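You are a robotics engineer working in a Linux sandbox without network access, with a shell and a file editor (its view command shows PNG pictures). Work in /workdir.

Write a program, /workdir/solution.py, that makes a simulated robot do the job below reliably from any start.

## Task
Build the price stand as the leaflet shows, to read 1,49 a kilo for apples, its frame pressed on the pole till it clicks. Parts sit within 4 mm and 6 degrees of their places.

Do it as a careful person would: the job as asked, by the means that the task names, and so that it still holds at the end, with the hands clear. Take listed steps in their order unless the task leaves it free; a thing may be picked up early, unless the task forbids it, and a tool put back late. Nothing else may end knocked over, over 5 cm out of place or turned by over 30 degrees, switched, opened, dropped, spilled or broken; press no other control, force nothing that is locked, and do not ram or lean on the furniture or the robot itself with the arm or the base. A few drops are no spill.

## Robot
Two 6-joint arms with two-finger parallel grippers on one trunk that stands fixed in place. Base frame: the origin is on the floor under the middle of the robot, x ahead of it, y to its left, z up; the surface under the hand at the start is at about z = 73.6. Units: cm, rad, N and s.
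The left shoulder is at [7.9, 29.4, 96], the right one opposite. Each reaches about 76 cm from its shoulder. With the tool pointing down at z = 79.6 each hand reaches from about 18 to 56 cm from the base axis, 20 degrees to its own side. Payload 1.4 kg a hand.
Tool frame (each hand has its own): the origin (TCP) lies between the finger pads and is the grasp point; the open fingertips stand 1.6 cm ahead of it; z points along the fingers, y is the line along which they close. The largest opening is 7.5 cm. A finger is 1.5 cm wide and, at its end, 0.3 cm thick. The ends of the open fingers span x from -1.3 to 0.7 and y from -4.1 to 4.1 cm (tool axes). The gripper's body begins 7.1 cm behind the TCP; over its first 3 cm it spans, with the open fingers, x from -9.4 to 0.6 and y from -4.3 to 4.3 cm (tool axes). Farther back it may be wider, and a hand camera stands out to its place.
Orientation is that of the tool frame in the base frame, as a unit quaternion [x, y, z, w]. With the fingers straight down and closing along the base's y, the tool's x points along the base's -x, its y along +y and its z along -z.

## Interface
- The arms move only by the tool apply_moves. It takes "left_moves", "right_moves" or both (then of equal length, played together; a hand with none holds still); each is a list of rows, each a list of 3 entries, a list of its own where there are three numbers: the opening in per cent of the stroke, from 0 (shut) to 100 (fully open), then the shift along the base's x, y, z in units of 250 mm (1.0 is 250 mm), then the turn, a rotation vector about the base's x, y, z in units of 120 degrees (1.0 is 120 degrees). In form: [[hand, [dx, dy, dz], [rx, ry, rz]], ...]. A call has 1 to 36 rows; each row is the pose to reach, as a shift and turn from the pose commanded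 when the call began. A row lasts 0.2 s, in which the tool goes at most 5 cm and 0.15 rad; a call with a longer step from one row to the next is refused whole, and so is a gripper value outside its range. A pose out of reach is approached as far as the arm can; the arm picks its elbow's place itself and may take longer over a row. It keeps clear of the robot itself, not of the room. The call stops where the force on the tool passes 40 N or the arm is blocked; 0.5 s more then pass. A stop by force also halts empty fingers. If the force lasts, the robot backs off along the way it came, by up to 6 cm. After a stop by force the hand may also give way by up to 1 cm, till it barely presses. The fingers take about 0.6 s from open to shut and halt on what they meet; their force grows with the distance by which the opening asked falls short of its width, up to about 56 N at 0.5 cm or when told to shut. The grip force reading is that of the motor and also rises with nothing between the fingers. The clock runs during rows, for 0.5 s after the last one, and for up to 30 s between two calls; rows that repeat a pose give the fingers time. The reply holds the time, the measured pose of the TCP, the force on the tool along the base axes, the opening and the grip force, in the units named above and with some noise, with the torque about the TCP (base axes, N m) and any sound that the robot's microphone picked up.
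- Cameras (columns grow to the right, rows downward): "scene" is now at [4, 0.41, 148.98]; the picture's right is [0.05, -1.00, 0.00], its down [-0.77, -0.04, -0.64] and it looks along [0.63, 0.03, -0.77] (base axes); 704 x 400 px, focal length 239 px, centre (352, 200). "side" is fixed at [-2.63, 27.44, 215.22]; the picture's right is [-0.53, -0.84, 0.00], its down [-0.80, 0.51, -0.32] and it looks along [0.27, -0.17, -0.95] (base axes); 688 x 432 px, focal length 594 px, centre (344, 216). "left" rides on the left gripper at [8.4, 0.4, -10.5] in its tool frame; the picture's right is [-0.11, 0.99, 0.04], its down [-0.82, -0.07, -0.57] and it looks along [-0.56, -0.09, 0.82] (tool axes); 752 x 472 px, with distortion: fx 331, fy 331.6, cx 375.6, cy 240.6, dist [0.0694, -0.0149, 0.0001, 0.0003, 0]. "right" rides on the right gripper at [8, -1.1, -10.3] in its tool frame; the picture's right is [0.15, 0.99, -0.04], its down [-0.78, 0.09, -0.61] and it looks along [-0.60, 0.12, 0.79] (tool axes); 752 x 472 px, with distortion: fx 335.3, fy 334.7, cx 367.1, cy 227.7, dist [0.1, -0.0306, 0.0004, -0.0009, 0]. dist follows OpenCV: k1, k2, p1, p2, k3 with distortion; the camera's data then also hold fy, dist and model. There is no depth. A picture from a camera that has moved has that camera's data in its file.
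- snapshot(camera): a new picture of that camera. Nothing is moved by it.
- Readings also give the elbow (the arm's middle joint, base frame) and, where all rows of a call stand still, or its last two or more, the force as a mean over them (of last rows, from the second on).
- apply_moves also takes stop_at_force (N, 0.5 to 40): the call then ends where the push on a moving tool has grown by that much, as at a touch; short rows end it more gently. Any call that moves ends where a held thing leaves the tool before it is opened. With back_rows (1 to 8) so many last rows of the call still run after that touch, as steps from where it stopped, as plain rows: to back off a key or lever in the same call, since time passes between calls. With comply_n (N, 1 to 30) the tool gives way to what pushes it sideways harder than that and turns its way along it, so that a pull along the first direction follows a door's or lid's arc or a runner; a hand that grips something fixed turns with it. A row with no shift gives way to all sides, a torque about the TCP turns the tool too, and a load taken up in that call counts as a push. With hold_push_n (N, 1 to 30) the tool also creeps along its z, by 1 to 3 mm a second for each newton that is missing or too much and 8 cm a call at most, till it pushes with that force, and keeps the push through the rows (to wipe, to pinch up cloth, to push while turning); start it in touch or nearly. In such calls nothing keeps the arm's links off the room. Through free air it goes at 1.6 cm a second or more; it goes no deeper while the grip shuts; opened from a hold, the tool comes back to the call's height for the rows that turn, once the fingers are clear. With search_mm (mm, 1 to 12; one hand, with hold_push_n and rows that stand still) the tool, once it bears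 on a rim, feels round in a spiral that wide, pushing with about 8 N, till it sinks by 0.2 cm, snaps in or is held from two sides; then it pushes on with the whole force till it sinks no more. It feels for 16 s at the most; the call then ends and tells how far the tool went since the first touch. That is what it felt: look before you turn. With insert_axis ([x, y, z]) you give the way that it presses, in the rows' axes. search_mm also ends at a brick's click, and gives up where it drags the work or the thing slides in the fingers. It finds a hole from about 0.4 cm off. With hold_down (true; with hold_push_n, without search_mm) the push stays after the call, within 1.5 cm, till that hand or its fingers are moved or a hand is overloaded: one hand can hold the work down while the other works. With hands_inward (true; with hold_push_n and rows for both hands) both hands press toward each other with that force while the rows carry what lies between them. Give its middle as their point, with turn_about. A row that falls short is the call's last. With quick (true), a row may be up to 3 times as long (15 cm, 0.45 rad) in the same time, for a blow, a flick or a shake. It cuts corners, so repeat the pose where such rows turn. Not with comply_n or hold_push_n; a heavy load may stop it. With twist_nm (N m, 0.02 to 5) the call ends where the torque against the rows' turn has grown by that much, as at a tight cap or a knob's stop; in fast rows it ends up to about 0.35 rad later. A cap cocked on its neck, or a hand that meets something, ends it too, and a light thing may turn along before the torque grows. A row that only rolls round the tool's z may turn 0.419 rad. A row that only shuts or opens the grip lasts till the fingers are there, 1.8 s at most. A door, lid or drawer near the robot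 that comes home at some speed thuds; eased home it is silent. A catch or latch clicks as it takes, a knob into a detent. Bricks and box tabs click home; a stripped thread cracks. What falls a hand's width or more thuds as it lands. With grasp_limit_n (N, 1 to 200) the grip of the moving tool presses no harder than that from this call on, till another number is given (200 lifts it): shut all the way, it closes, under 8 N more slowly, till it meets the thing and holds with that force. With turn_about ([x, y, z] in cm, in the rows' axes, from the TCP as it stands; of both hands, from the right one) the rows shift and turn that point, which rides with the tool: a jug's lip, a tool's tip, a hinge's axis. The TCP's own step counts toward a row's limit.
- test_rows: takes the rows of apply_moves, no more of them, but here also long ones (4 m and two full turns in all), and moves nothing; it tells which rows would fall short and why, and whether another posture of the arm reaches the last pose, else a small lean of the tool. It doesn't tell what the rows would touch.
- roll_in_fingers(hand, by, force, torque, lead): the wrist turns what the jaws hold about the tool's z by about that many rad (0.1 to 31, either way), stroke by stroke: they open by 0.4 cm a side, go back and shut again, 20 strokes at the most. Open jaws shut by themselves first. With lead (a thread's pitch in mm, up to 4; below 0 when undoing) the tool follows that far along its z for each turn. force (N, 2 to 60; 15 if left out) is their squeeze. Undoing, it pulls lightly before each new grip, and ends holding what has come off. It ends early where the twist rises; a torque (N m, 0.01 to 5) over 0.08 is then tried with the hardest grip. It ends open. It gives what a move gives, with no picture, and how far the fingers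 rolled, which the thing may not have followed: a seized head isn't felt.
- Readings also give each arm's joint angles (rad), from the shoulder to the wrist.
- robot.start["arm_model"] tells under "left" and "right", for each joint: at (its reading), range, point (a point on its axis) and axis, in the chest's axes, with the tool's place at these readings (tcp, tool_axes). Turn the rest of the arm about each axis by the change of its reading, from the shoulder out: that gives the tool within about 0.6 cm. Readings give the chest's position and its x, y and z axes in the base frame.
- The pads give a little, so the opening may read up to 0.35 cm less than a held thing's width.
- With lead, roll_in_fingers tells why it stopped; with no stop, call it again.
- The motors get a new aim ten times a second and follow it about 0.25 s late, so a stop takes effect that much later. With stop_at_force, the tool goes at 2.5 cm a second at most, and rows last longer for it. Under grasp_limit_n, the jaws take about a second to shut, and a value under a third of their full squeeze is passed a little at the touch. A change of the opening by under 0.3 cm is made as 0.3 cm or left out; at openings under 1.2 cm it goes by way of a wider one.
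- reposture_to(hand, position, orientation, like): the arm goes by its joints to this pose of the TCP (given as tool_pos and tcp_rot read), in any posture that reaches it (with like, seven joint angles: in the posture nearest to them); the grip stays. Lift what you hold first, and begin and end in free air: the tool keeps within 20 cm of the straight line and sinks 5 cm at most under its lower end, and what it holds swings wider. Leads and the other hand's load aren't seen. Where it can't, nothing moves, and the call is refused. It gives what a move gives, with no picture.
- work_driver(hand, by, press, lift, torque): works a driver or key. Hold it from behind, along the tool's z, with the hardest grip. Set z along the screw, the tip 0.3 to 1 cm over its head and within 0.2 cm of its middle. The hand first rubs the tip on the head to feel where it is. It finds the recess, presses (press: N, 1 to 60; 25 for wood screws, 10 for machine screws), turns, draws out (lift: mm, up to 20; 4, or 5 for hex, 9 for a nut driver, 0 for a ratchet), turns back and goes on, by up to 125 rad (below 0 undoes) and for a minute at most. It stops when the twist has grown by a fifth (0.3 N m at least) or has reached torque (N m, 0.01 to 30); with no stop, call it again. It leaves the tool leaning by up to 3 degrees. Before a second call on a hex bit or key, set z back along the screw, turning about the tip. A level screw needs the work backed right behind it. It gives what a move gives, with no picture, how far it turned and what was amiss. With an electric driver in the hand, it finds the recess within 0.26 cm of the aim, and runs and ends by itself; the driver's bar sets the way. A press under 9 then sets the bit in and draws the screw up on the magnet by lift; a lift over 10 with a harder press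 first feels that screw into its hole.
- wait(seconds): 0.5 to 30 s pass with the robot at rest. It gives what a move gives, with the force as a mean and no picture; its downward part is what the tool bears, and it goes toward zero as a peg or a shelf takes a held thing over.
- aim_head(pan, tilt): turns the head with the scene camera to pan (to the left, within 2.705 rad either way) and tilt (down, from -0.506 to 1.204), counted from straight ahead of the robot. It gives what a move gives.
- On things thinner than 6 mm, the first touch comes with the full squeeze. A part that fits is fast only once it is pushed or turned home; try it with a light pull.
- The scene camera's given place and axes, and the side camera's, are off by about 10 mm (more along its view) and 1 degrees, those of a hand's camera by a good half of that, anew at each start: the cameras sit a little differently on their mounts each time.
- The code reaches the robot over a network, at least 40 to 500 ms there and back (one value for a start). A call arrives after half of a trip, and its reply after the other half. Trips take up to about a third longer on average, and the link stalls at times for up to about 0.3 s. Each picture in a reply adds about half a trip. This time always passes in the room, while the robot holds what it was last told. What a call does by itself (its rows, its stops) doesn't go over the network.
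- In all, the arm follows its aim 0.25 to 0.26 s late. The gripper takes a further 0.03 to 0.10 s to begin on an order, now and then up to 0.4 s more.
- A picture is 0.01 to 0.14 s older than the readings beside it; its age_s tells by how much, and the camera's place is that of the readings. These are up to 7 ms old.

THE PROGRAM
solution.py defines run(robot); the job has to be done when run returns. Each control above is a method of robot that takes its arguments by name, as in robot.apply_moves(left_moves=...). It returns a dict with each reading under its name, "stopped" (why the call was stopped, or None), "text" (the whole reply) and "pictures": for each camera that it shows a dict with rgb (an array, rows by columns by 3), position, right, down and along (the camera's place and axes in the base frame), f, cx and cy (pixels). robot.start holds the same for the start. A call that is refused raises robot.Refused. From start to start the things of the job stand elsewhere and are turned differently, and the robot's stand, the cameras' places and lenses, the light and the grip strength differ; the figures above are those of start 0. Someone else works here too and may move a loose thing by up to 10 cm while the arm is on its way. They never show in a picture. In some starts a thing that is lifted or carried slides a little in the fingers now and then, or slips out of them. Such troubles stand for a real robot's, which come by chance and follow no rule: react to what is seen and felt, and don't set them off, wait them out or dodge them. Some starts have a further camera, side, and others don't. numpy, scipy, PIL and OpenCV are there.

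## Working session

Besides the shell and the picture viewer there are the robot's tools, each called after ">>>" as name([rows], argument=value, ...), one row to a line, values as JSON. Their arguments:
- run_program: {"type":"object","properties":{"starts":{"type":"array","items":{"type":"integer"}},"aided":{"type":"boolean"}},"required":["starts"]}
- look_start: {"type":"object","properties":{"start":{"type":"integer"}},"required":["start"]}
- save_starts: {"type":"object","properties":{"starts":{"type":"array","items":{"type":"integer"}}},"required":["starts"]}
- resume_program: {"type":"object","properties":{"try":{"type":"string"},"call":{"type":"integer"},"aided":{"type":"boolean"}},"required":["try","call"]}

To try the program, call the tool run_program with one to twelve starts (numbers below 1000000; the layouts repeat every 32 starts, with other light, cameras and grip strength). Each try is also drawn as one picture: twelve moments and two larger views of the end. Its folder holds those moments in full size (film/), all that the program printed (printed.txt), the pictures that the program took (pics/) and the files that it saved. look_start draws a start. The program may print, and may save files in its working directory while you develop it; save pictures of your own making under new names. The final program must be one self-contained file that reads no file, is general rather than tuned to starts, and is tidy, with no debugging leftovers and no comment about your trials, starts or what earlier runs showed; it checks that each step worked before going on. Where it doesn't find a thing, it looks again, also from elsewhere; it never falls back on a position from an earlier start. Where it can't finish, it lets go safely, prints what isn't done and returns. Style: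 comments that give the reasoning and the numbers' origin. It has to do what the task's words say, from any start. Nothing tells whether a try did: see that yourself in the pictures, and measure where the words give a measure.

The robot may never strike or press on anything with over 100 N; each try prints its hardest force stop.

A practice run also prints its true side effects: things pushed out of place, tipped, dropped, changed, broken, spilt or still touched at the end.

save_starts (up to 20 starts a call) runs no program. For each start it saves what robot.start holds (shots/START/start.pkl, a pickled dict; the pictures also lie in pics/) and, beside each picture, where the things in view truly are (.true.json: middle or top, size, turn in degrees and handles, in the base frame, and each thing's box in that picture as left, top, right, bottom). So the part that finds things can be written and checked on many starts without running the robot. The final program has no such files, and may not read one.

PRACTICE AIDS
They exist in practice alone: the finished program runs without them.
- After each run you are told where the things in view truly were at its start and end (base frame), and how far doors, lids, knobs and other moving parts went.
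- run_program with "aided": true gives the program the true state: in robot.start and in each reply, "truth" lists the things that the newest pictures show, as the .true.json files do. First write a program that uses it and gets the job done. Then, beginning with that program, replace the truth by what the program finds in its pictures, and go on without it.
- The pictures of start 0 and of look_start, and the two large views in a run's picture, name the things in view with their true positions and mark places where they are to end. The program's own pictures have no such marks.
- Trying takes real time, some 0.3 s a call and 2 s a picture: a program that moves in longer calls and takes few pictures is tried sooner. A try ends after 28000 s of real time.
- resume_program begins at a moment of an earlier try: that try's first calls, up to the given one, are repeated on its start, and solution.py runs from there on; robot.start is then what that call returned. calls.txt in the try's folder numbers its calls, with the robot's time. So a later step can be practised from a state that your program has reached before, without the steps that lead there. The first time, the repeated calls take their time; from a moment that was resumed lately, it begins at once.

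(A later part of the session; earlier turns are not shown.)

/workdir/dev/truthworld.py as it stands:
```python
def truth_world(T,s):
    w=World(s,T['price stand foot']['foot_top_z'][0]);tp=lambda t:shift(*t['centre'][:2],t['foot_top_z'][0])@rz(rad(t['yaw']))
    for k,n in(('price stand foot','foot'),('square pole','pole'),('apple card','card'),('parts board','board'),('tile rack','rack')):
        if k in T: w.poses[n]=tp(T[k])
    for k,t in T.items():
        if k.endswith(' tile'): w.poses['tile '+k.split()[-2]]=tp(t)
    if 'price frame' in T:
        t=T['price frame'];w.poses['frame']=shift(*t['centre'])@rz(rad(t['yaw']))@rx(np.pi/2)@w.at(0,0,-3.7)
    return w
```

```bash
cd /workdir && cat src/f_survey.py
```

```text
# ------------------------------------------------------------ finding things

def ramp(x, a, b):
    return np.clip((x - a) / (b - a), 0, 1)


def tints(view, camera, table):
    """Soft masks of the things' colours. They are judged by log ratios against
    the table's own colour, which cancels the light's and the camera's cast."""
    x, y = grid(range(22, 60, 2), range(-44, 45, 2))
    local = apply(inv(camera), np.c_[x, y, np.full(len(x), table)])
    pixels = view.project(local[local[:, 2] > 1])
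    colours = np.array(sorted(view.sample(view.rgb, pixels[None, view.usable(pixels)])[0].astype(float), key=sum))
    # Things and fingers cover up to half of these points, and all are darker.
    top = np.median(colours[int(0.6 * len(colours)):], axis=0)
    r, g, b = np.log((cv2.GaussianBlur(view.rgb, (0, 0), 0.8) + 4.0) / (top + 4)).astype(np.float32).transpose(2, 0, 1)
    light, neutral = (r + g + b) / 3, ramp(np.maximum(abs(r - g), g - b), 0.25, 0.12)
    return {"dark": neutral * ramp(light, -0.35, -0.6), "pale": neutral * ramp(light, -0.9, -0.6),
            "grey": neutral * ramp(b - r, 0.04, 0.11) * ramp(light, -0.7, -0.45),
            "wood": ramp(r - b, 0.1, 0.22) * ramp(r - g, -0.1, 0), "yellow": ramp(r - b, 0.55, 0.85),
            "green": ramp(g - r, 0.08, 0.2) * ramp(g - b, -0.1, 0), "red": r - g, "light": light,
            "print": ramp(cv2.GaussianBlur(neutral * abs(light - cv2.GaussianBlur(light, (0, 0), 3)), (0, 0), 5), 0.02, 0.08)}


# What a thing shows from afar: one or two rectangles as tint, middle and half sides.
PATCHES = {
    "foot": [("dark", (0, 0, 0.8), (6.5, 6.5, 0))],
    "board": [("wood", (0, 0, 1), (13.5, 6, 0)), ("green", (*CARD_HOLDER, 8), (9, 0, 4))],
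    "rack": [("wood", (0, 0, 1), (10.5, 6, 0)), ("yellow", (0, 0, 5), (9, 5, 0))],
    "leaflet": [("print", (0, 0, 14), (21, 0, 14))],
    "frame": [("grey", (0, 0, 4.7), (9.45, 0, 2.7)), ("grey", (0, 0, 1), (1, 0, 1))],
    "pole": [("dark", (0, 0, 7.8), (0.5, 0, 0.8)), ("pale", (0, 0, 4.5), (0.7, 0, 2.5))],
    "tile": [("yellow", (0, 0, 2.9), (2, 0, 2.9))],
    "card": [("green", (0, 0, 6.25), (9, 0, 6.25))],
}
# How it can rest: its turn about x in degrees, and the height of its origin.
STANCES = {"foot": [(0, 0)], "board": [(0, 0)], "rack": [(0, 0)], "leaflet": [(-19, 0)], "frame": [(90, 1.3), (-90, 1.3)],
           "pole": [(0, 0), (90, 0.7)], "tile": [(0, 0), (90, 0.2)], "card": [(0, 0), (90, 0.2)]}
# Where to look first for the parts that have a holder.
HOLDERS = {"card": ("board", CARD_HOLDER), "pole": ("board", POLE_HOLDER),
           **{f"tile {k + 1}": ("rack", slot) for k, slot in enumerate(SLOTS)}}
# Into how many equal turns about z its shape falls.
SYMMETRY = {"foot": 4, "pole": 4, "rack": 2, "tile": 2, "card": 2}
# The tiles' red figures as far as they show above the rack, in cells of 2.5 by 3 mm.
FIGURES = dict(zip(("one", "four", "nine", "kilo", "six", "seven"), np.reshape([c == "#" for c in "".join("""
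    .......... .......... .......... .......... .......... ..........
    ...##..... ...#####.. ...####... ....##.... ..######.. .########.
    .####..... ...#####.. ..######.. ...###.... ..#######. .########.
    .####..... ...#####.. .###..###. ...###.... .###..###. .....####.
    ..###..... ..######.. .###..###. ....##.... .###...... .....###..
    ..###..... ..##.###.. .###..###. .......... .###...... .....###..
    ..###..... ..##.###.. .###..###. .......... .#######.. ....###...
    ..###..... .###.###.. .########. .......... .########. ....###...
    ..###..... .##..###.. ..#######. ..#....... .###..###. ...####...
    ..###..... .##..###.. ......###. ..##.###.. .###..###. ...###....
    ..###..... .########. ......###. ..##.###.. .###..###. ...###....
    ..###..##. .########. .###..###. ..##.#.#.. ..##..##.. ..####....
    """.split())], (12, 6, 10)).swapaxes(0, 1).reshape(6, -1)))
ANYWHERE = 62, (48, 0)      # radius and middle of the table's part within reach


class Survey(Rig):
    """Finding things by their colours first and then by their edges."""

    def paint(self, fit, v, name):
        """A function that rates poses of a thing by the colours in a view. Where
        known things or the fingers may hide it, the colour counts half."""
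        world, view, camera = self.world, fit.views[v], fit.poses[v]
        masks, kind = tints(view, camera, world.table), kind_of(name)
        covered, taken = 1 - view.free, np.zeros_like(view.free)
        corners = [(taken, apply(arm.tool, piece * [1, s, 1])) for arm in self.arms if arm.side == v
                   for piece in finger_corners(arm.width) + [HAND_CORNERS] for s in (1, -1)]
        for other in set(world.poses) - {name}:
            alike = PATCHES[kind_of(other)][0][0] == PATCHES[kind][0][0] or other == "leaflet"
            corners += [(taken if alike else covered, apply(world.poses[other], np.transpose(grid(*box.reshape(3, 2)))))
                        for box in np.array(BOXES[kind_of(other)])[:, :6] * world.size(other)]
        for image, points in corners:
            cv2.fillConvexPoly(image, cv2.convexHull(view.project(apply(inv(camera), points)).astype(np.int32)), 1)

        def look_up(mask, poses, points):
            pixels = view.project(apply(inv(camera) @ poses, points * world.size(name)))
            x, y = np.moveaxis(np.clip(pixels + 0.5, 0, [view.width - 1, view.height - 1]).astype(int), -1, 0)
            return mask[y, x].mean(-1)

        def rate(poses, middle_only=False):
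            scores = []
            for tint, middle, half in PATCHES[kind]:
                plain = masks[tint] * (1 - taken) * view.free
                if middle_only:
                    return look_up(plain, poses, middle + np.transpose(grid(*[np.unique([-h, 0, h]) * 0.6 for h in half])))
                steps = np.transpose(grid(*[np.linspace(-1, 1, 5) if h else [0] for h in half]))
                rim = steps[abs(steps).max(1) == 1] * (half + min(0.3 + 0.1 * max(half), 1.3) * np.ones(3))
                scores.append(look_up(np.maximum(plain, 0.5 * (covered | taken)), poses, middle + 0.85 * steps * half)
                              - 0.6 * look_up(plain, poses, middle + rim))
            return 0.7 * scores[0] + 0.3 * scores[-1]

        return rate

    def guesses(self, fit, v, name, around, radius):
        """The likeliest distinct poses of a thing within a radius, by colour."""
        world, kind, rate = self.world, kind_of(name), self.paint(fit, v, name)
        step = 0.4 if kind in ("pole", "tile") else 1
        x, y = grid(*[np.arange(c - radius, c + radius, step) for c in around[:2]])
        spots = shift(x, y, world.table)[(x > 17) & (np.hypot(x - around[0], y - around[1]) < radius)]
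        if len(STANCES[kind]) > 1:
            spots[:, 2, 3] = world.ground(spots[:, :3, 3])
        chosen, corners = [], np.transpose(grid(*world.hull(name)[0].reshape(3, 2))) + UP
        for angle, height in STANCES[kind]:
            stance = world.at(0, 0, height) @ rx(rad(angle))
            stance = shift(*-apply(stance, world.size(name) * vec(*PATCHES[kind][0][1]))[:2], 0) @ stance
            share = rate(spots @ rz(-np.pi / 2) @ stance, True)
            likely = spots[np.argsort(-share)[:np.clip(np.sum(share > 0.2), 1, 1500)]]
            yaws = rad(np.arange(0, 360 / (SYMMETRY.get(kind, 1) if angle == 0 else 1), 7.5))
            yaws = yaws[np.sin(yaws) < -0.5] if kind == "leaflet" else yaws     # it is read from the front
            poses = (likely[:, None] @ rz(yaws) @ stance).reshape(-1, 4, 4)
            score, points = rate(poses), apply(poses, corners)
            for _ in range(6 // len(STANCES[kind])):
                i = np.argmax(score)
                chosen.append(poses[i])
                score[norm(points - points[i], axis=2).max(1) < 4 * step] = 0
        return chosen, rate

    def seek(self, views, v, name, radius, around=None):
        """Looks for a thing by its colour in one of the views and fits its edges in
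        all of them. A thing that is found is put into the world."""
        world, kind, found = self.world, kind_of(name), []
        fit = self.scene([], views, without=world.family(name), margin=0.1)
        guesses, rate = self.guesses(fit, v, name, world.middle(name) if around is None else around, radius)
        rates = [rate] + [self.paint(fit, "scene", name) for other in views if v != other == "scene"]
        before = world.poses.get(name)
        for M in guesses + [before] * (before is not None):
            if rate(M[None])[0] < 0.3:
                continue
            twins = M @ rz(2 * np.pi * np.arange(4) / SYMMETRY.get(kind, 1))
            M, fit.ties = twins[np.argmin(apart(twins, rz(-np.pi / 2) if before is None else before)[1])], []
            fit.add_body(name, world.shape(name), M)
            for rider in world.family(name)[1:]:
                fit.add_body(rider, world.shape(rider), M @ inv(before) @ world.poses[rider], on=name)
            fit.tie("base", name, (1, 1, 0.1, 0.02, 0.02, 0.15) if M[2, 2] > 0.9 else (1, 0.5, 1, 0.07, 0.12, 0.07))
            for camera in views:
                fit.tie("base", camera, READING / 50)
            fit.solve((4, 3, 2))
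            M = best_of(fit, [{}] + [{name: other} for other in self.alternatives(fit, name, 2)], (3, 2)).poses[name]
            colour, edges = np.mean([rate(M[None])[0] for rate in rates]), fit.quality()[0]
            self.note(name, M, colour, edges)
            if colour > 0.3 and edges > 0.2 and colour + edges > 0.8:
                # Most likely it is still where it was thought to be.
                moved = 0 if before is None else np.minimum(apart(M, before), 1).sum()
                found.append((colour + 1.5 * edges - 0.12 * moved, M))
        if found:
            # One view tells the distance poorly, but nothing lies under the table.
            M = max(found, key=lambda hit: hit[0])[1]
            sight, sunk = (fit.poses[v] - M)[:3, 3], world.table - world.balls(name, M, 0)[:, 2].min()
            world.settle(name, shift(*max(sunk - 0.1, 0) * sight / sight[2]) @ M if M[2, 2] < 0.9 else M)
        return bool(found)

    def note(self, *a):
        pass

    def overview(self, pan=0.1):
        """A picture of the whole table from the head."""
        self.robot.aim_head(pan=pan, tilt=0.95)
        picture = self.robot.snapshot(camera="scene")["pictures"]["scene"]
        self.head = camera_pose(picture)
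        return {"scene": View(picture)}

    def merge(self, views, names):
        """Fits things and cameras together. Pictures leave the size and the place
        of the whole open; those follow from where the cameras and the table
        should be."""
        for _ in range(4):
            old, fit = self.world, self.scene(names, views).solve((5, 3, 2))
            read = {"scene": self.head, **{arm.side: forward(arm.side, arm.q) @ arm.mount for arm in self.arms}}
            rows = [vec(0, 0, 1, old.table, TABLE) / 0.6, vec(0, 0, 0, 1, 1) / 0.06]
            for v in views:
                rows += list(np.c_[np.eye(3), fit.poses[v][:3, 3], read[v][:3, 3]] / (1.5 if v == "scene" else 0.8))
            *offset, growth = np.linalg.lstsq(np.array(rows)[:, :4], np.array(rows)[:, 4], rcond=None)[0]
            poses = {n: pose(M[:3, :3], growth * M[:3, 3] + offset) for n, M in fit.poses.items()}
            self.world = World(old.scale * growth, growth * old.table + offset[2], old.poses, old.rests)
            self.world.update({name: poses[name] for name in names})
            self.head_error = inv(self.head) @ poses["scene"]
            for arm in self.arms:
                if arm.side in views:
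                    arm.error = arm.mount @ inv(read[arm.side]) @ poses[arm.side] @ inv(arm.mount)

    def close_up(self, spot, direction):
        """A picture of a spot by the nearer hand that gets there, from about that
        direction. The plates in view show where its camera truly is."""
        for arm in sorted(self.arms, key=lambda arm: norm(SHOULDER[arm.side] - spot)):
            self.park(arm.other)
            if self.face(arm, spot + 3 * np.r_[np.eye(3), -np.eye(3)[:2]], lambda u: 3 * u @ unit(direction), (20, 25, 30)):
                with contextlib.suppress(Trouble):
                    self.look([arm], PLATES)
                return {arm.side: arm.view}, arm.side
        raise Trouble("no hand gets to look there")

    def figure(self, views, v, name):
        """Reads a tile or the card and turns its pose the right way round. Gives
        the figure, "apples" or "back", or None where the view is too poor."""
        world, view, camera = self.world, views[v], self.scene([], views).poses[v]
        masks = tints(view, camera, world.table)
        squarely = unit(world.middle(name) - camera[:3, 3]) @ world.poses[name][:3, 1]
        M = world.poses[name] @ rz(np.pi * (squarely < 0))
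        ways = [M] + [M @ turn([0, np.pi, 0], world.shape(name).middle)] * int(M[2, 2] < 0.5)     # lying, it has no up

        def sample(tint, way, x, z):
            points = np.stack(np.atleast_2d(x, 0 * x - 0.2, z), axis=-1) * world.scale
            return view.sample(masks[tint] * view.free, view.project(apply(inv(camera) @ way, points)))

        if abs(squarely) < 0.25:
            return None
        if name == "card":
            red = sample("red", M, *grid(np.arange(-7, 7.5), np.arange(7, 11.5)))
            label = "apples" if np.percentile(red, 90) > max(np.median(red) + 0.4, 0.1) else "back"
        else:
            z, x = grid(5.15 - 0.3 * np.arange(12), 0.25 * np.arange(-4.5, 5))
            dx, dz = grid(*[np.linspace(-0.3, 0.3, 7)] * 2)
            reds = [sample("red", way, x + dx[:, None], z + dz[:, None]) for way in ways]
            # Print varies by over 0.15, and the right figure correlates by over 0.8.
            # A back only has a small dark mark near its top.
            if np.median(reds[0].std(1)) < 0.08:
                least, spot = 0, grid(np.arange(-1, 1, 0.1), np.arange(3.6, 5.2, 0.1))
                readings = [(np.ptp(sample("light", way, *spot)), "back", k) for k, way in enumerate(ways)]
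            else:
                least, labels = 0.72, [label for label in FIGURES if label in name] or FIGURES
                readings = [(np.corrcoef(FIGURES[label], red)[0, 1:].max(), label, k)
                            for k, red in enumerate(reds) for label in labels]
            (second, _, _), (best, label, k) = sorted([(-1, "", 0)] + readings)[-2:]
            if best < max(least, second + 0.1) or sample("yellow", M, x, z).mean() < 0.85:
                return None
            M = ways[k]
        world.poses[name] = M @ rz(np.pi * (label == "back"))
        return label

    def read_tiles(self, views, v):
        """Names the tiles after their figures. One that is turned away is looked
        at from behind, unless it is the only one left."""
        world = self.world
        labels = {name: None for name in world.poses if kind_of(name) == "tile"}
        for attempt in range(6):
            for name in labels:
                if labels[name] not in FIGURES:
                    labels[name] = self.figure(views, v, name) or labels[name]
            unread = sorted((name for name in labels if labels[name] not in FIGURES), key=lambda n: world.middle(n)[0])
            left = set(FIGURES) - set(labels.values())
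            if len(left) == len(unread) == 1 and labels[unread[0]]:
                labels[unread.pop()] = left.pop()
            if not unread or not any("tile " + label in JOINTS for label in left):
                break
            name = unread[attempt % len(unread)]
            views, v = self.close_up(world.middle(name) + 2 * UP, world.poses[name][:3, :3] @ [self.rng.normal(0, 0.2), -1, 0.6])
            self.seek(views, v, name, 3)
        for label in FIGURES:
            names = [name for name in labels if labels[name] == label]
            if len(names) == 1:
                world.poses["tile " + label], world.rests["tile " + label] = world.poses.pop(names[0]), world.rests.pop(names[0])
            elif "tile " + label in JOINTS:
                raise Trouble(f"the tile {label} can't be told from the others")

    def find(self, name, spot):
        """Looks for a part round a spot with the hands, from a new side each time."""
        for attempt in range(4):
            views, v = self.close_up(vec(*spot[:2], self.world.table + 3), apply(rz(2.0 * attempt), [-0.7, 0, 1]))
            if self.seek(views, v, name, 16, spot) and (kind_of(name) not in ("tile", "card") or self.figure(views, v, name)):
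                return
        raise Trouble(f"the {name} can't be found")

    def survey(self, attempt):
        """Finds everything: roughly from the head, then closely with both hands."""
        self.world, self.head_error = World(1.0, TABLE), np.eye(4)
        for arm in self.arms:
            arm.error, arm.checked = np.eye(4), None
            self.park(arm)
            self.calibrate(arm)
        views = self.overview(0.1 + 0.25 * attempt * (-1) ** attempt)
        for anew in (True, False):      # the second time with the things' size known
            for name in PLATES:
                if not self.seek(views, "scene", name, *(ANYWHERE if anew else [5])):
                    raise Trouble(f"the {name} can't be found")
            for name, (plate, spot) in HOLDERS.items():
                self.world.settle(name, self.world.poses[plate] @ self.world.at(*spot, 1))
            self.merge(views, list(self.world.poses))
        for name in ("leaflet", "frame"):
            self.seek(views, "scene", name, *ANYWHERE)
        eyes = dict(zip(sorted(("board", "rack"), key=lambda n: -self.world.middle(n)[1]), self.arms))
        for plate, arm in eyes.items():
            M = self.world.poses[plate]
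            front = unit(UP - M[:3, 1] * np.sign(M[0, 1]))
            if not self.face(arm, apply(M, np.transpose(grid([-7, 7], [-4, 4], [4.5]))), lambda u: 3 * u @ front,
                             (29, 33), self.world.poses):
                raise Trouble(f"no hand gets to look at the {plate}")
            self.look([arm], [plate], [plate])
            views[arm.side] = arm.view
        self.find_parts(views, eyes)

    def find_parts(self, views, eyes):
        """Finds the parts in the head's picture and in those of the hand that looks
        at their plate, and tells their fronts from their backs."""
        others, head = [name for name in ("leaflet", "frame") if name in self.world.poses], self.head @ self.head_error
        self.merge(views, PLATES)
        for name in others:
            self.world.move(name, self.head @ self.head_error @ inv(head) @ self.world.poses[name])
            self.seek(views, "scene", name, 6)
        for name, (plate, _) in HOLDERS.items():
            if not any(self.seek(views, eyes[plate].side, name, radius) for radius in (3.5 if plate == "rack" else 7, 16)):
                self.find(name, self.world.middle(name))
        if not self.figure(views, "scene", "card"):
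            self.find("card", self.world.middle("card"))
        self.read_tiles(views, eyes["rack"].side)
        if "frame" not in others:       # only the card can hide it from the head
            self.find("frame", self.world.middle("card") + [10, 0, 0])
```

```bash
cd /workdir && cat src/g_hands.py
```

```text
# ------------------------------------------------------------------ grasping

class Grasps:
    """All the ways to hold a kind of part, as arrays: the tool's pose in the
    part's axes, a lean that the part is given first, the width between the pads,
    the opening to come with, and a cost."""

    def __init__(self, world, kind):
        rows = []

        def add(points, axes, pitches, width, cost, depth=0.0, leans=(0,), about=0, spare=2.6):
            for point, roll, pitch, lean in itertools.product(points, (0, np.pi), rad(pitches), rad(leans)):
                tool = world.at(*point) @ axes @ rz(roll) @ ry(pitch) @ shift(0, 0, -depth)
                opening = width * world.scale + spare + 2 * norm(apply(spin(about, lean), point) - point)
                rows.append((tool, spin(about, lean), width * world.scale, min(opening, STROKE),
                             cost + pitch ** 2 + 20 * abs(lean) + (0.1 * abs(point[0]) if kind == "card" else 0)))

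        across, behind, before = rz(np.pi / 2) @ DOWN, rx(np.pi / 2) @ rz(np.pi / 2), rx(-np.pi / 2) @ rz(np.pi / 2)
        if kind == "foot":
            for axes in (DOWN, across):
                add([(0, 0, 2.3)], axes, range(-50, 51, 10), 2.594, 0, depth=0.6)
        if kind == "pole":
            for axes in (DOWN, across):
                add([(0, 0, 5.8)], axes, range(-90, 91, 15), 1.4, 0, leans=(-12, 0, 12), about=2)
            for axes in rz(np.arange(4) * np.pi / 2) @ behind:      # with the very tips, if it lies
                add([(0, 0, 2), (0, 0, 5.8)], axes, range(-45, 46, 15), 1.4, 5, depth=1.3)
        if kind == "frame":
            # By its faces over the socket, to mount it; across its height or by
            # the socket, to lift it off the table.
            add([(0, -0.07, 5.3)], DOWN, range(-20, 21, 10), 2.02, 0)
            for y, cost in ((1.0, 1), (1.4, 2)):
                add([(x, y, 4.7) for x in (-7, -5.5, 5.5, 7)], rx(np.pi / 2), range(-50, 51, 10), 5.4, cost, spare=1.7)
            add([(0, 0.1, 0.9)], behind, range(-60, 61, 10), 2.18, 4, depth=1.1)
            add([(0, 0.45, 0.7), (0, 0.4, 0.2)], behind, range(-54, 55, 3), 2.18, 5, depth=1.1, leans=(-12, 0, 12), about=1)
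            add([(0, -0.2, 0.8)], before, range(-60, 61, 10), 2.18, 4, depth=1.1)
        if kind == "tile":
            add([(0, 0, 5.0)], DOWN, range(-40, 41, 10), 0.4, 0, depth=0.6, leans=(-6, 0, 6))
            add([(0, 0, 5.0)], across, range(-50, 51, 10), 4.0, 4, depth=0.8, spare=1.8)
            for axes in (behind, before):       # by its edges, if it lies
                add([(0, 0, 1.5)], axes, range(-30, 31, 10), 4.0, 6, depth=1.8, spare=1.8)
        if kind == "card":
            add([(x, 0, 11) for x in (-7.5, -4, 0, 4, 7.5)], DOWN, range(-90, 91, 15), 0.4, 0,
                leans=(-12, -8, -4, 0, 4, 8, 12))
        self.tool, self.lean, self.width, self.opening, self.cost = map(np.array, zip(*rows))


# How far a part is lifted to get clear, and how far above its seat it may be let go.
LIFT = {"foot": 4, "pole": 3.5, "frame": 3, "tile": 3, "card": 3.5}
DROP = {"foot": 0, "pole": 0, "frame": 0, "tile": 2, "card": 0}
HOVER = shift(0, 0, 2.5)    # a part before its way in: more than the readings may be off
BACK = shift(0, 0, -6)      # the tool before a grasp: its fingertips are 3 cm or more from the part
# How well the open hand has to sit: along the pads it matters little.
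SNUG = vec(0.3, 0.1, 0.2, 0.02, 0.04, 0.02)
WEIGHT = {"foot": 10.5}     # N, as the arms feel it; the other parts weigh next to nothing
HANDOVER = 4                # cost of changing hands
MEETING = (26, -14, 94), (48, 14, 110)      # corners of the space in which that is done


class Hands(Survey):
    """Picking parts up and passing them from hand to hand."""

    def pick_costs(self, arm, name, grasps):
        tools = self.place(name) @ grasps.lean @ grasps.tool
        ways = [tools, tools @ BACK] + [shift(0, 0, LIFT[kind_of(name)]) @ tools] * (not self.holder(name))
        strains = [self.strain(arm, way, grasps.opening, alone=not self.holder(name)) for way in ways]
        return grasps.cost + np.max(strains, axis=0)

    def put_costs(self, arm, name, tools, widths, goals):
        """The cost of putting a part down with each grasp, for each goal."""
        before, costs = self.place(name), []
        saved, arm.held, arm.other.held = (arm.held, arm.other.held), None, None
        for goal in goals:
            self.world.move(name, goal @ self.world.at(0, 0, DROP[kind_of(name)]))
            low, high = self.world.poses[name] @ tools, goal @ HOVER @ JOINTS[name].poses(self.world.scale)[0] @ tools
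            costs.append(np.max([self.strain(arm, way, widths + 1.4) for way in (high, low, low @ BACK)], axis=0))
        arm.held, arm.other.held = saved
        self.world.move(name, before)
        return np.array(costs)

    def meeting(self, giver, name, grasp, grasps, costs):
        """Joint angles at which the giver can hold a part out, in the air between
        the arms, so that the other hand gets it by a grasp of low cost. Poses are
        drawn at random, and then ever more closely round the best ones."""
        taker, load = giver.other, self.world.balls(name, inv(grasp))
        a, b = giver.hand(grasp, 6), taker.hand(grasps.tool, grasps.opening)
        gap = np.minimum(gap_between(a, b), gap_between(a[:7], b[:, :7]) - 3.5)
        costs = np.where((gap > 0.5) & (grasps.lean[:, :3, :3].trace(0, 1, 2) == 3), costs + grasps.cost, np.inf)
        if np.isinf(costs.min()):
            return None
        j = self.rng.choice(np.flatnonzero(costs < costs.min() + 5), 3000)
        turns, spots = Rotation.from_quat(self.rng.normal(size=(3000, 4))), self.rng.uniform(*MEETING, (3000, 3))
        for spread in (0.3, 0.2, 0.1, 0):
            parts = pose(turns.as_matrix(), spots)
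            (q, slack), (theirs, spare) = giver.joints(parts @ grasp), taker.joints(parts @ grasps.tool[j])
            a, b = giver.balls(q, 6, load[::4]), taker.balls(theirs, STROKE)[:, :16]
            ease = np.min([slack - 2, spare - 2, taker.joints(parts @ grasps.tool[j] @ BACK)[1] - 2, 3 * gap[j],
                           3 * arm_gap(a[:, :16], b) - 1], axis=0)
            best = np.argsort(-ease)[:200]
            ease = np.minimum(ease[best], 3 * self.world.room(np.hstack([a[best], b[best]]), without=[name]) - 8)
            best = best[np.argsort(costs[j[best]] + 8 / np.maximum(ease, 0.1) - 99 * np.minimum(ease, 0))[:30]]
            j, noise = np.repeat(j[best], 20), self.rng.normal(0, spread, (2, 600, 3))
            turns = Rotation.from_rotvec(noise[0]) * turns[np.repeat(best, 20)]
            spots = np.clip(spots[np.repeat(best, 20)] + 15 * noise[1], *MEETING)
        return q[best[0]] if ease.max() > 0 else None

    def options(self, name, grasps, goals):
        """Ways to take a part as (cost, arm, number of the grasp, the other arm's
        costs if it has to take over), the best first."""
        puts = {arm: self.put_costs(arm, name, grasps.tool, grasps.width, goals).min(0) for arm in self.arms}
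        giver, options = self.holder(name), []
        for arm in self.arms:
            if arm is not giver:
                picks, theirs = self.pick_costs(arm, name, grasps), puts[arm.other]
                picks += 0.2 * norm(arm.joints(self.place(name) @ grasps.tool @ BACK)[0] - arm.q, axis=1)
                options += [(cost, arm, i, None) for i, cost in enumerate(picks + puts[arm])]
                if not giver:
                    options += [(cost, arm, i, theirs) for i, cost in enumerate(picks + HANDOVER + theirs.min())]
        return sorted((option for option in options if np.isfinite(option[0])), key=lambda option: option[0])

    def fetch(self, name, goals):
        """Gets a part into a hand that can put it at one of the goals."""
        grasps = Grasps(self.world, kind_of(name))

        def choose():
            for self.daring in (0, 0.5, 1):
                for _, arm, i, theirs in self.options(name, grasps, goals)[:40]:
                    if theirs is None or self.meeting(arm, name, grasps.tool[i], grasps, theirs) is not None:
                        return arm, i
            raise Trouble(f"no hand can reach the {name}")

        arm = self.holder(name) or self.take(name, grasps, choose)
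        if np.isinf(self.put_costs(arm, name, inv(arm.in_hand)[None], vec(arm.width), goals).min()):
            theirs = self.put_costs(arm.other, name, grasps.tool, grasps.width, goals).min(0)
            q = self.meeting(arm, name, inv(arm.in_hand), grasps, theirs)
            if q is None:
                raise Trouble(f"the {name} can't change hands")
            self.go(arm, q)
            self.look([arm], [name], [name])
            arm = self.take(name, grasps, choose)
        self.park(arm.other)
        return arm

    def take(self, name, grasps, choose):
        """Grasps a part by sight and gets it clear of what held it. The grasp is
        chosen anew after the first look, which shows what the arm can truly reach."""
        marks, giver = self.world.company(name), self.holder(name)
        for _ in range(4):
            arm, i = choose()
            grasp, eyes = grasps.lean[i] @ grasps.tool[i], [arm, giver] if giver else [arm]
            arm.opening = grasps.opening[i]
            distance, angle = apart(arm.tool, self.place(name) @ grasp @ BACK)
            if distance < 3 and angle < 0.25 and arm.doubt < 0.25:
                break
            if not giver:
                self.park(arm.other)
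            self.go(arm, arm.joints(self.place(name) @ grasp @ BACK)[0])
            self.look(eyes, marks, [name])
        arm.line(self.place(name) @ grasp @ shift(0, 0, -3.5))
        self.look(eyes, marks, [name])
        arm.settle(self.place(name) @ grasp @ shift(0, 0, -3.5), 2 * SNUG)
        arm.line(self.place(name) @ grasp, 0.7)
        self.look(eyes, marks, [name])
        arm.settle(self.place(name) @ grasp, SNUG)
        part, tips = self.place(name) @ grasps.lean[i], apply(self.place(name) @ grasp, [0, 0, 1.57])
        if kind_of(name) == "tile" and tips[2] < self.world.ground(tips) + 0.8:
            arm.press(3)    # a flat tile's edges are only reached with the tips on the ground
        arm.grip(0)
        if not max(grasps.width[i] - 0.55, 0.03) < arm.width < grasps.width[i] + 0.35:
            arm.grip(grasps.opening[i])
            raise Trouble(f"the fingers didn't close on the {name} as they should")
        arm.held, arm.grasp, arm.in_hand = name, grasps.tool[i], inv(arm.tool) @ part
        arm.in_hand, arm.heard, arm.firm = arm.squared(), "", arm.width
        self.world.rests[name] = (arm.side, GRIPPED, None)
        if giver:
            self.release(giver, 2.5)
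            marks = [name]
        else:
            up = part[:3, 2] if part[2, 2] > 0.9 else UP
            arm.load = WEIGHT.get(name, 0) * self.world.scale ** 3
            arm.trace([shift(*LIFT[kind_of(name)] * up) @ arm.tool], 0.6)
        self.look([arm], [name] + [n for n in marks if n != name], [name])
        return arm

    def release(self, arm, by):
        """Opens the fingers by so much and draws the hand back."""
        arm.load = 0
        arm.grip(0)     # takes the strain off the joints first, or the hand would jump
        arm.held = None
        arm.grip(arm.width + by)
        arm.line(arm.tool @ shift(0, 0, -5), 0.8)
```

```bash
cd /workdir && cat src/h_job.py; cat dev/harness.py dev/quiet.py
```

```text
# ------------------------------------------------------------------- the job

SEATED = (0.03, 0.03, 0.03, 0.02, 0.02, 0.025)
ENTERED = (0.04, 0.04, 0.6, 0.02, 0.02, 0.025)


class Job(Hands):
    """The leaflet's steps."""

    def seats(self, name):
        """A part's seats on its parent. The pole and the foot are square, so only
        the frame decides which way the stand faces."""
        seats = self.world.at(*JOINTS[name].seat) @ rz(np.arange(4) * np.pi / 2)
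        if name == "frame":
            return seats[[np.argmin(apart(self.world.poses["pole"] @ seats, self.station)[1])]]
        return seats if name == "pole" else seats[:1]

    def effort(self, station):
        """The cost of the whole job with the stand at a station, by a dry run."""
        world, total, self.station = self.world, 0, station
        saved = dict(world.poses), dict(world.rests)
        world.poses["foot"] = station
        for name, joint in list(JOINTS.items())[1:]:
            goals = world.poses[joint.parent] @ self.seats(name)
            total += min([option[0] for option in self.options(name, Grasps(world, kind_of(name)), goals)[:1]] + [30])
            world.poses[name], world.rests[name] = goals[0], (joint.parent, SEATED, None)
        world.poses, world.rests = saved
        return total

    def choose_station(self):
        """Where to build: a free spot that both arms reach well, with the stand
        facing the robot's right, so that tiles go in much as they stand in the rack."""
        world = self.world
        x, y, yaw = grid(range(28, 47, 2), range(-16, 17, 2), rad([-25, -45, -65]))
        stations = shift(x, y, world.table) @ rz(yaw)
        outline = np.r_[world.balls("foot"), world.balls("frame")]
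        room = world.room(placed(stations, outline), only=[n for n in world.poses if n != "foot"])
        cost = np.where(room > 1.5, 0.1 * np.hypot(x - 33, y + 1) + abs(yaw + rad(45)) + 8 / np.maximum(room, 1), np.inf)
        chosen = [(M, -1.5) for M in world.poses["foot"] @ rz(np.arange(4) * np.pi / 2) if -1.6 < yaw_of(M) < 0]
        while len(chosen) < 5 and np.isfinite(cost.min()):
            i = np.argmin(cost)
            chosen.append((stations[i], 0))
            cost[np.hypot(x - x[i], y - y[i]) + 10 * abs(yaw - yaw[i]) < 5] = np.inf
        self.station = min(chosen, key=lambda option: self.effort(option[0]) + option[1])[0]

    def place_foot(self):
        world = self.world
        self.choose_station()
        goals = self.station @ rz(np.arange(4) * np.pi / 2)
        distance, angle = apart(goals, self.place("foot"))
        if not self.holder("foot") and np.any((distance < 1) & (angle < 0.1)):
            return
        arm = self.fetch("foot", goals)
        goal = goals[np.argmin(self.put_costs(arm, "foot", inv(arm.in_hand)[None], vec(arm.width), goals))]
        self.go(arm, arm.joints(shift(0, 0, LIFT["foot"]) @ goal @ inv(arm.in_hand))[0])
        self.look([arm], ["foot"], ["foot"])
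        arm.trace([shift(0, 0, z) @ world.level(self.place("foot")) @ inv(arm.in_hand) for z in (1.5, -0.8)], 0.5)
        world.move("foot", world.level(self.place("foot")))
        world.rests["foot"] = ("table", ON_TABLE, None)
        self.release(arm, 3)
        self.look([arm], ["foot"], ["foot"])

    def onlookers(self, arm, name, seat):
        """The hands that watch a part go in. The working hand's own camera sees a
        flat part edge-on and can mistake one wall for the next, so the other one
        looks on obliquely, best from the front."""
        def merit(direction):
            x, y, z = direction @ seat[:3, :3]
            return -abs(abs(y) - 0.6) - abs(z - 0.5) - 0.15 * y

        half, _, height = self.world.shape(name).hi.max(0)
        points = apply(seat @ self.world.at(0, 0, JOINTS[name].depth), np.transpose(grid([-half, 0, half], [0], [-4, 1, height])))
        watching = self.face(arm.other, points, merit, (23, 28, 33, 38), self.world.company("foot") + [name],
                             busy=arm.joints(seat @ inv(arm.in_hand))[0])
        return [arm, arm.other] if watching else [arm]

    def insert(self, name):
        world, joint = self.world, JOINTS[name]
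        seats = self.seats(name)
        arm = self.fetch(name, world.poses[joint.parent] @ seats)
        seat = seats[np.argmin(self.put_costs(arm, name, inv(arm.in_hand)[None], vec(arm.width), world.poses[joint.parent] @ seats))]
        marks, way = world.company("foot") + [name], joint.poses(world.scale)

        def tool(M):
            return world.poses[joint.parent] @ seat @ M @ inv(arm.in_hand)

        def offset():
            self.look(eyes, marks, [name, joint.parent])
            self.note("off", twist(inv(world.poses[joint.parent] @ seat) @ self.place(name)))
            return (inv(world.poses[joint.parent] @ seat) @ self.place(name))[:3, 3]

        self.go(arm, arm.joints(tool(HOVER @ way[0]))[0])
        self.mark(name)
        eyes = self.onlookers(arm, name, world.poses[joint.parent] @ seat)
        for _ in range(4):
            offset()
            arm.line(tool(way[0]), 0.5)
            offset()
            arm.settle(tool(way[0]), vec(0.12, 0.12, 0.35, 0.025, 0.025, 0.015), arm.in_hand)
            arm.trace([tool(M) for M in way[1:]], 0.2)
            x, y, z = (0, 0, 0) if "snap" in arm.heard else offset()
            self.note("try", len(eyes), np.round([x, y, z - joint.depth * world.scale], 2))
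            if abs(x) < 0.4 and abs(y) < 0.3 and z < joint.depth * world.scale - 0.9:
                break
            arm.trace([shift(0, 0, way[0][2, 3] + 1 - z) @ arm.tool], 0.4)
        else:
            raise Trouble(f"the {name} doesn't go in")
        arm.trace([tool(shift(0, 0, 0.5 if kind_of(name) == "tile" else -0.4))], 0.3)
        for force in (12, 17, 22, 27, 32) if name == "frame" else ():
            if "snap" not in arm.heard:
                arm.press(force)
                self.note("try", force)
        if name == "frame" and "snap" not in arm.heard:
            raise Trouble("the frame doesn't click")
        world.move(name, self.place(name))
        world.rests[name] = (joint.parent, ENTERED, seat)
        self.release(arm, 1.2)
        self.verify(eyes, [name])

    def verify(self, eyes, names):
        """Looks whether parts that were let go sit on their seats."""
        world = self.world
        for name in names:
            parent, _, seat = world.rests[name]
            world.move(name, world.poses[parent] @ seat)
            # The click vouches for the frame's height.
            world.rests[name] = (parent, SEATED if name == "frame" else ENTERED, seat)
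        self.look(eyes, world.company("foot"), names)
        for name in names:
            parent, _, seat = world.rests[name]
            height = (inv(world.poses[parent] @ seat) @ world.poses[name])[2, 3]
            self.note("height", height)
            if height > 0.35:
                raise Trouble(f"the {name} sits {height:.1f} cm too high")
            world.rests[name] = (parent, SEATED, seat)

    def inspect(self, names):
        """With the hands clear, looks at the stand from its front. Gives those of
        the parts that are not on their seats."""
        world, amiss = self.world, []
        points = apply(world.poses["foot"] @ rz(yaw_of(self.station) - yaw_of(world.poses["foot"])),
                       np.transpose(grid([-9, 0, 9], [0], [5, 14, 23])))
        front = unit(apply(world.poses["frame"] if world.rests["frame"][0] == "pole" else self.station, [0, -90, 40]) - points.mean(0))
        arm = next((arm for arm in self.arms[::-1] if self.face(arm, points, lambda u: 3 * u @ front, (26, 31, 36), world.company("foot"))), None)
        if arm is None:
            raise Trouble("no hand gets to look at the stand")
        for name in names:
            try:
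                self.verify([arm], [name])
            except Trouble as trouble:
                print("Check:", trouble)
                amiss.append(name)
        return amiss

    def withdraw(self):
        """Takes both arms away from the things, an empty hand along its fingers
        and a full one upward, and notes a part that has left its hand."""
        for arm in self.arms:
            if arm.held:
                arm.grip(0)
                if arm.width < 0.6 * arm.firm - 0.02:
                    self.world.settle(arm.held, self.world.level(self.place(arm.held)))
                    arm.held, arm.load = None, 0
        for arm in 2 * sorted(self.arms, key=lambda arm: bool(arm.held)):       # one may be in the other's way
            with contextlib.suppress(Trouble):
                if self.room(arm, arm.q) < 2:
                    arm.trace([shift(0, 0, 5) @ arm.tool if arm.held else arm.tool @ shift(0, 0, -5)], 0.6)
            with contextlib.suppress(Trouble):
                self.park(arm)

    def recover(self, name):
        """After a trouble: stands back and sees where things are now. Tells whether
        the part is in its place after all."""
        self.withdraw()
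        views = self.overview()
        for plate in PLATES:
            if not self.holder(plate):
                self.seek(views, "scene", plate, 14) or self.seek(views, "scene", plate, *ANYWHERE)
        if self.holder(name) or name in ("foot", "check"):
            return False
        if self.world.rests[name][2] is not None and not self.inspect([name]):
            return True
        self.seek(views, "scene", name, 25)
        self.find(name, self.world.middle(name))
        return False

    def put_down(self, arm):
        """Leaves what a hand holds on a free spot of the table, as low as it can."""
        world, name = self.world, arm.held
        x, y, yaw, pitch = grid(range(26, 50, 4), range(-44, 45, 4), rad(range(0, 360, 45)), rad([-45, 0, 45]))
        tools = shift(x, y, 0) @ rz(yaw) @ DOWN @ ry(pitch)
        heights = placed(tools, world.balls(name, arm.in_hand))[..., 2]
        tools[:, 2, 3] = world.table + 4 - np.minimum(heights.min(1), -2)
        q, slack = arm.joints(tools)
        i = np.argmax(np.minimum(np.minimum(self.room(arm, q), slack), 2.5) - 0.1 * np.ptp(heights, axis=1))
        self.go(arm, q[i])
        arm.trace([shift(0, 0, -4) @ tools[i]], 0.5)
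        self.release(arm, 3)
        self.park(arm)

    def step(self, name, attempt):
        """Does one step. Gives the steps that turn out to need doing again."""
        self.daring = 0.5 * min(attempt, 2)
        if name == "survey":
            self.withdraw()
            self.survey(attempt)
        elif attempt and self.recover(name):
            pass
        elif name == "foot":
            self.place_foot()
        elif name == "check":
            self.withdraw()
            amiss = self.inspect(list(JOINTS)[3:])
            return amiss + ["check"] * bool(amiss)
        else:
            self.insert(name)
        return []

    def build(self):
        steps, attempts = ["survey", *JOINTS, "check"], collections.Counter()
        while steps and attempts[steps[0]] < 5:
            name = steps[0]
            self.note("=====", name)
            try:
                steps = self.step(name, attempts[name]) + steps[1:]
            except (Trouble, self.robot.Refused) as trouble:
                print(f"Trouble with the {name}: {trouble}")
            attempts[name] += 1
        print("Not done: " + ", ".join(steps) if steps else "The price stand is built.")
        for arm in self.arms:
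            with contextlib.suppress(Trouble, self.robot.Refused):
                self.withdraw()
                if arm.held:
                    self.put_down(arm)


def run(robot):
    Job(robot).build()
import json,re,pickle,os,time,glob,traceback
np.set_printoptions(precision=2,suppress=True,linewidth=200)
exec(open('/workdir/dev/bundle.py').read())
exec(open('/workdir/dev/truthworld.py').read())
class Proxy:
    def __init__(s,r,n=0): s.r=r;s.n=n;s.start=r.start;s.Refused=r.Refused;s.truth={t['name']:t for t in r.start.get('truth',[])};s.verbose=False
    def __getattr__(s,k):
        f=getattr(s.r,k)
        def call(**kw):
            s.n+=1
            try: rep=s.rep=f(**kw)
            except s.Refused as e: print(f'   [{s.n}] {k}: NOTE refused',e);s.n-=1;raise
            for t in rep.get('truth') or []: s.truth[t['name']]=t
            t=rep.get('text','')
            odd=[l for l in t.split('\n') if l and not re.match(r"(left|right)(_\w+|_mean force|_joint angles| joints allow a turn about the tool's z of):|chest |head pan|t:|truth|taken|stops so far",l)]
            if rep.get('stopped') or odd: print(f'   [{s.n}] {k}: NOTE',odd)
            return rep
        return call
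def deg(x): return np.r_[x[:3],np.degrees(x[3:])]
_look=Rig.look
def look(self,arms,names,focus=(),**kw):
    before={n:self.place(n) for n in names};e0={a.side:a.tool for a in arms};d=[round(float(a.doubt),2) for a in arms];t=time.time();self.last=None
    with open('looks.pkl','ab') as fh: pickle.dump((self.robot.n,dumps(self),[a.side for a in arms],names,focus,kw),fh)
    try: r=_look(self,arms,names,focus,**kw)
    finally:
        f=self.last
        if f is not None:
            print(f' look[{self.robot.n}] {"+".join(a.side[0] for a in arms)} doubt{d} {time.time()-t:.1f}s S{self.shares}',' '.join(f'{n.split()[-1]}:'+'/'.join(f'{f.quality(n,v)[0]:.2f}' for v in f.views) for n in names),
              *[f'd{a.side[0]}{deg(twist(inv(e0[a.side])@a.tool))}' for a in arms],*[f'd_{n}{deg(twist(inv(before[n])@self.place(n)))}' for n in focus])
            for v in f.views: cv2.imwrite(f'k{self.robot.n:03d}{v[0]}.jpg',draw(f,v,2,True)[...,::-1],[1,88])
    return r
Rig.look=look
import sys,types
_m=sys.modules['sol']=types.ModuleType('sol')
for _k,_v in list(globals().items()):
    if isinstance(_v,type) and _v.__module__==__name__: _v.__module__='sol';setattr(_m,_k,_v)
def dumps(g):
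    r,last,sh=g.robot,getattr(g,'last',None),g.world.shapes;g.robot=g.left.robot=g.right.robot=g.last=g.world.shapes=None
    vs=[a.view for a in g.arms];g.left.view=g.right.view=None
    b=pickle.dumps((r.n,g.__dict__));g.left.view,g.right.view=vs;g.robot=g.left.robot=g.right.robot=r;g.last=last;g.world.shapes=sh
    return b
def save(g,tag):
    open(f'state_{tag}.pkl','wb').write(dumps(g));print(f'== checkpoint {tag} at call {g.robot.n}')
def load(cls,robot,path):
    n,d=pickle.loads(open(path,'rb').read() if isinstance(path,str) else path);g=cls.__new__(cls);g.__dict__=d
    g.robot=g.left.robot=g.right.robot=Proxy(robot,n);g.world.shapes=World(g.world.scale,0).shapes
    g.left.other,g.right.other=g.right,g.left
    for a in g.arms: a.__dict__.setdefault('errors',[])
    for k,(p,s,seat) in g.world.rests.items():
        for S in (ON_TABLE,ENTERED,SEATED,LYING,STANDING):
            if tuple(s)==S: g.world.rests[k]=(p,S,seat)
    return g
def resume(robot,run,n):
    "state as it was before the look that began after call n"
    fh=open(glob.glob(f'/workdir/runs/{run}*')[0]+'/looks.pkl','rb')
    while True:
        r=pickle.load(fh)
        if r[0]==n: break
    g=load(Job,robot,r[1]);return g,[getattr(g,s) for s in r[2]],r[3],r[4]
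_follow=Arm.follow
def follow(self,path,*a):
    q0=self.q.copy();lag=self.lag.copy();r=_follow(self,path,*a)
    with open('moves.pkl','ab') as fh: pickle.dump((self.robot.n,self.side,q0,np.array(path),self.q.copy(),self.aim.copy(),lag,self.held),fh)
    d=deg(twist(inv(forward(self.side,path[-1]))@forward(self.side,self.q)))
    print(f'   mv[{self.robot.n}] {self.side[0]} {sys._getframe(1).f_code.co_name} {apart(forward(self.side,q0),forward(self.side,path[-1]))[0]:.1f} miss',(forward(self.side,self.q)-forward(self.side,path[-1]))[:3,3],'q',np.round(1000*(self.q-path[-1])).astype(int),'F',self.robot.rep[self.side+'_ft_force'])
    return r
Arm.follow=follow
def states(run):
    fh=open(glob.glob(f'/workdir/runs/{run}*')[0]+'/looks.pkl','rb');out={}
    while True:
        try: r=pickle.load(fh)
        except EOFError: return out
        out[r[0]]=r
class Nobody:
    Refused=Exception;start={}
def offline(run,n=None):
    S=states(run);g=load(Job,Nobody(),S[max(k for k in S if n is None or k<=n)][1])
    for a in g.arms: a.__dict__.setdefault('load',0)
    return g
Job.mark=lambda g,n:save(g,n.split()[-1])
def moves(run):
    fh=open(glob.glob(f'/workdir/runs/{run}*')[0]+'/moves.pkl','rb');out=[]
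    while True:
        try: out.append(pickle.load(fh))
        except EOFError: return out

def checkpoint(robot,pattern):
    for path in glob.glob(f'/workdir/runs/{pattern}'):
        g=load(Job,robot,path)
        if all(np.abs(a.motors(robot.start)-a.q).max()<0.012 for a in g.arms):
            print(path)
            for a in g.arms: a.reset(robot.start)
            return g

def note(self,*a):
    if len(a)==4 and np.shape(a[1])==(4,4): print('    cand',a[0],a[1][:3,3],'yaw %.0f up %.2f col %.2f edge %.2f'%(np.degrees(yaw_of(a[1])),a[1][2,2],a[2],a[3]))
    else: print(*[deg(x) if np.shape(x)==(6,) else np.round(x,2) if not isinstance(x,str) else x for x in a])
    if a[0]=='=====': save(self,'before_'+a[1].split()[-1]);print('time %.0f'%(time.time()-T0))
T0=time.time()
Survey.note=note
_seek=Survey.seek
def seek(self,views,v,name,*a):
    t=time.time();r=_seek(self,views,v,name,*a);print(f' seek[{self.robot.n}]',name,v,r,'%.1fs'%(time.time()-t),self.world.rests.get(name,[0])[0])
    if name in('tile 6',) or len(views)==1 and (v!='scene' or 'tile one' in self.world.poses):
        f=self.scene([n for n in self.world.poses if not self.holder(n)],views);f.match(2)
        for k in views: cv2.imwrite(f'k{self.robot.n:03d}s{k[0]}.jpg',draw(f,k,2,True)[...,::-1],[1,88])
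    return r
Survey.seek=seek
_figure=Survey.figure
def figure(self,views,v,name):
    r=_figure(self,views,v,name);print(' figure',name,v,r);return r
Survey.figure=figure
def run(robot):
    g=Job(Proxy(robot));g.build();save(g,'end');print('time %.0f'%(time.time()-T0),'calls',g.robot.n)
_run=run
def run(robot):
    out=sys.stdout
    with open('log.txt','w',buffering=1) as sys.stdout:
        try: _run(robot)
        except BaseException: traceback.print_exc(file=sys.stdout);print('CRASH',traceback.format_exc()[-300:],file=out)
    sys.stdout=out
```

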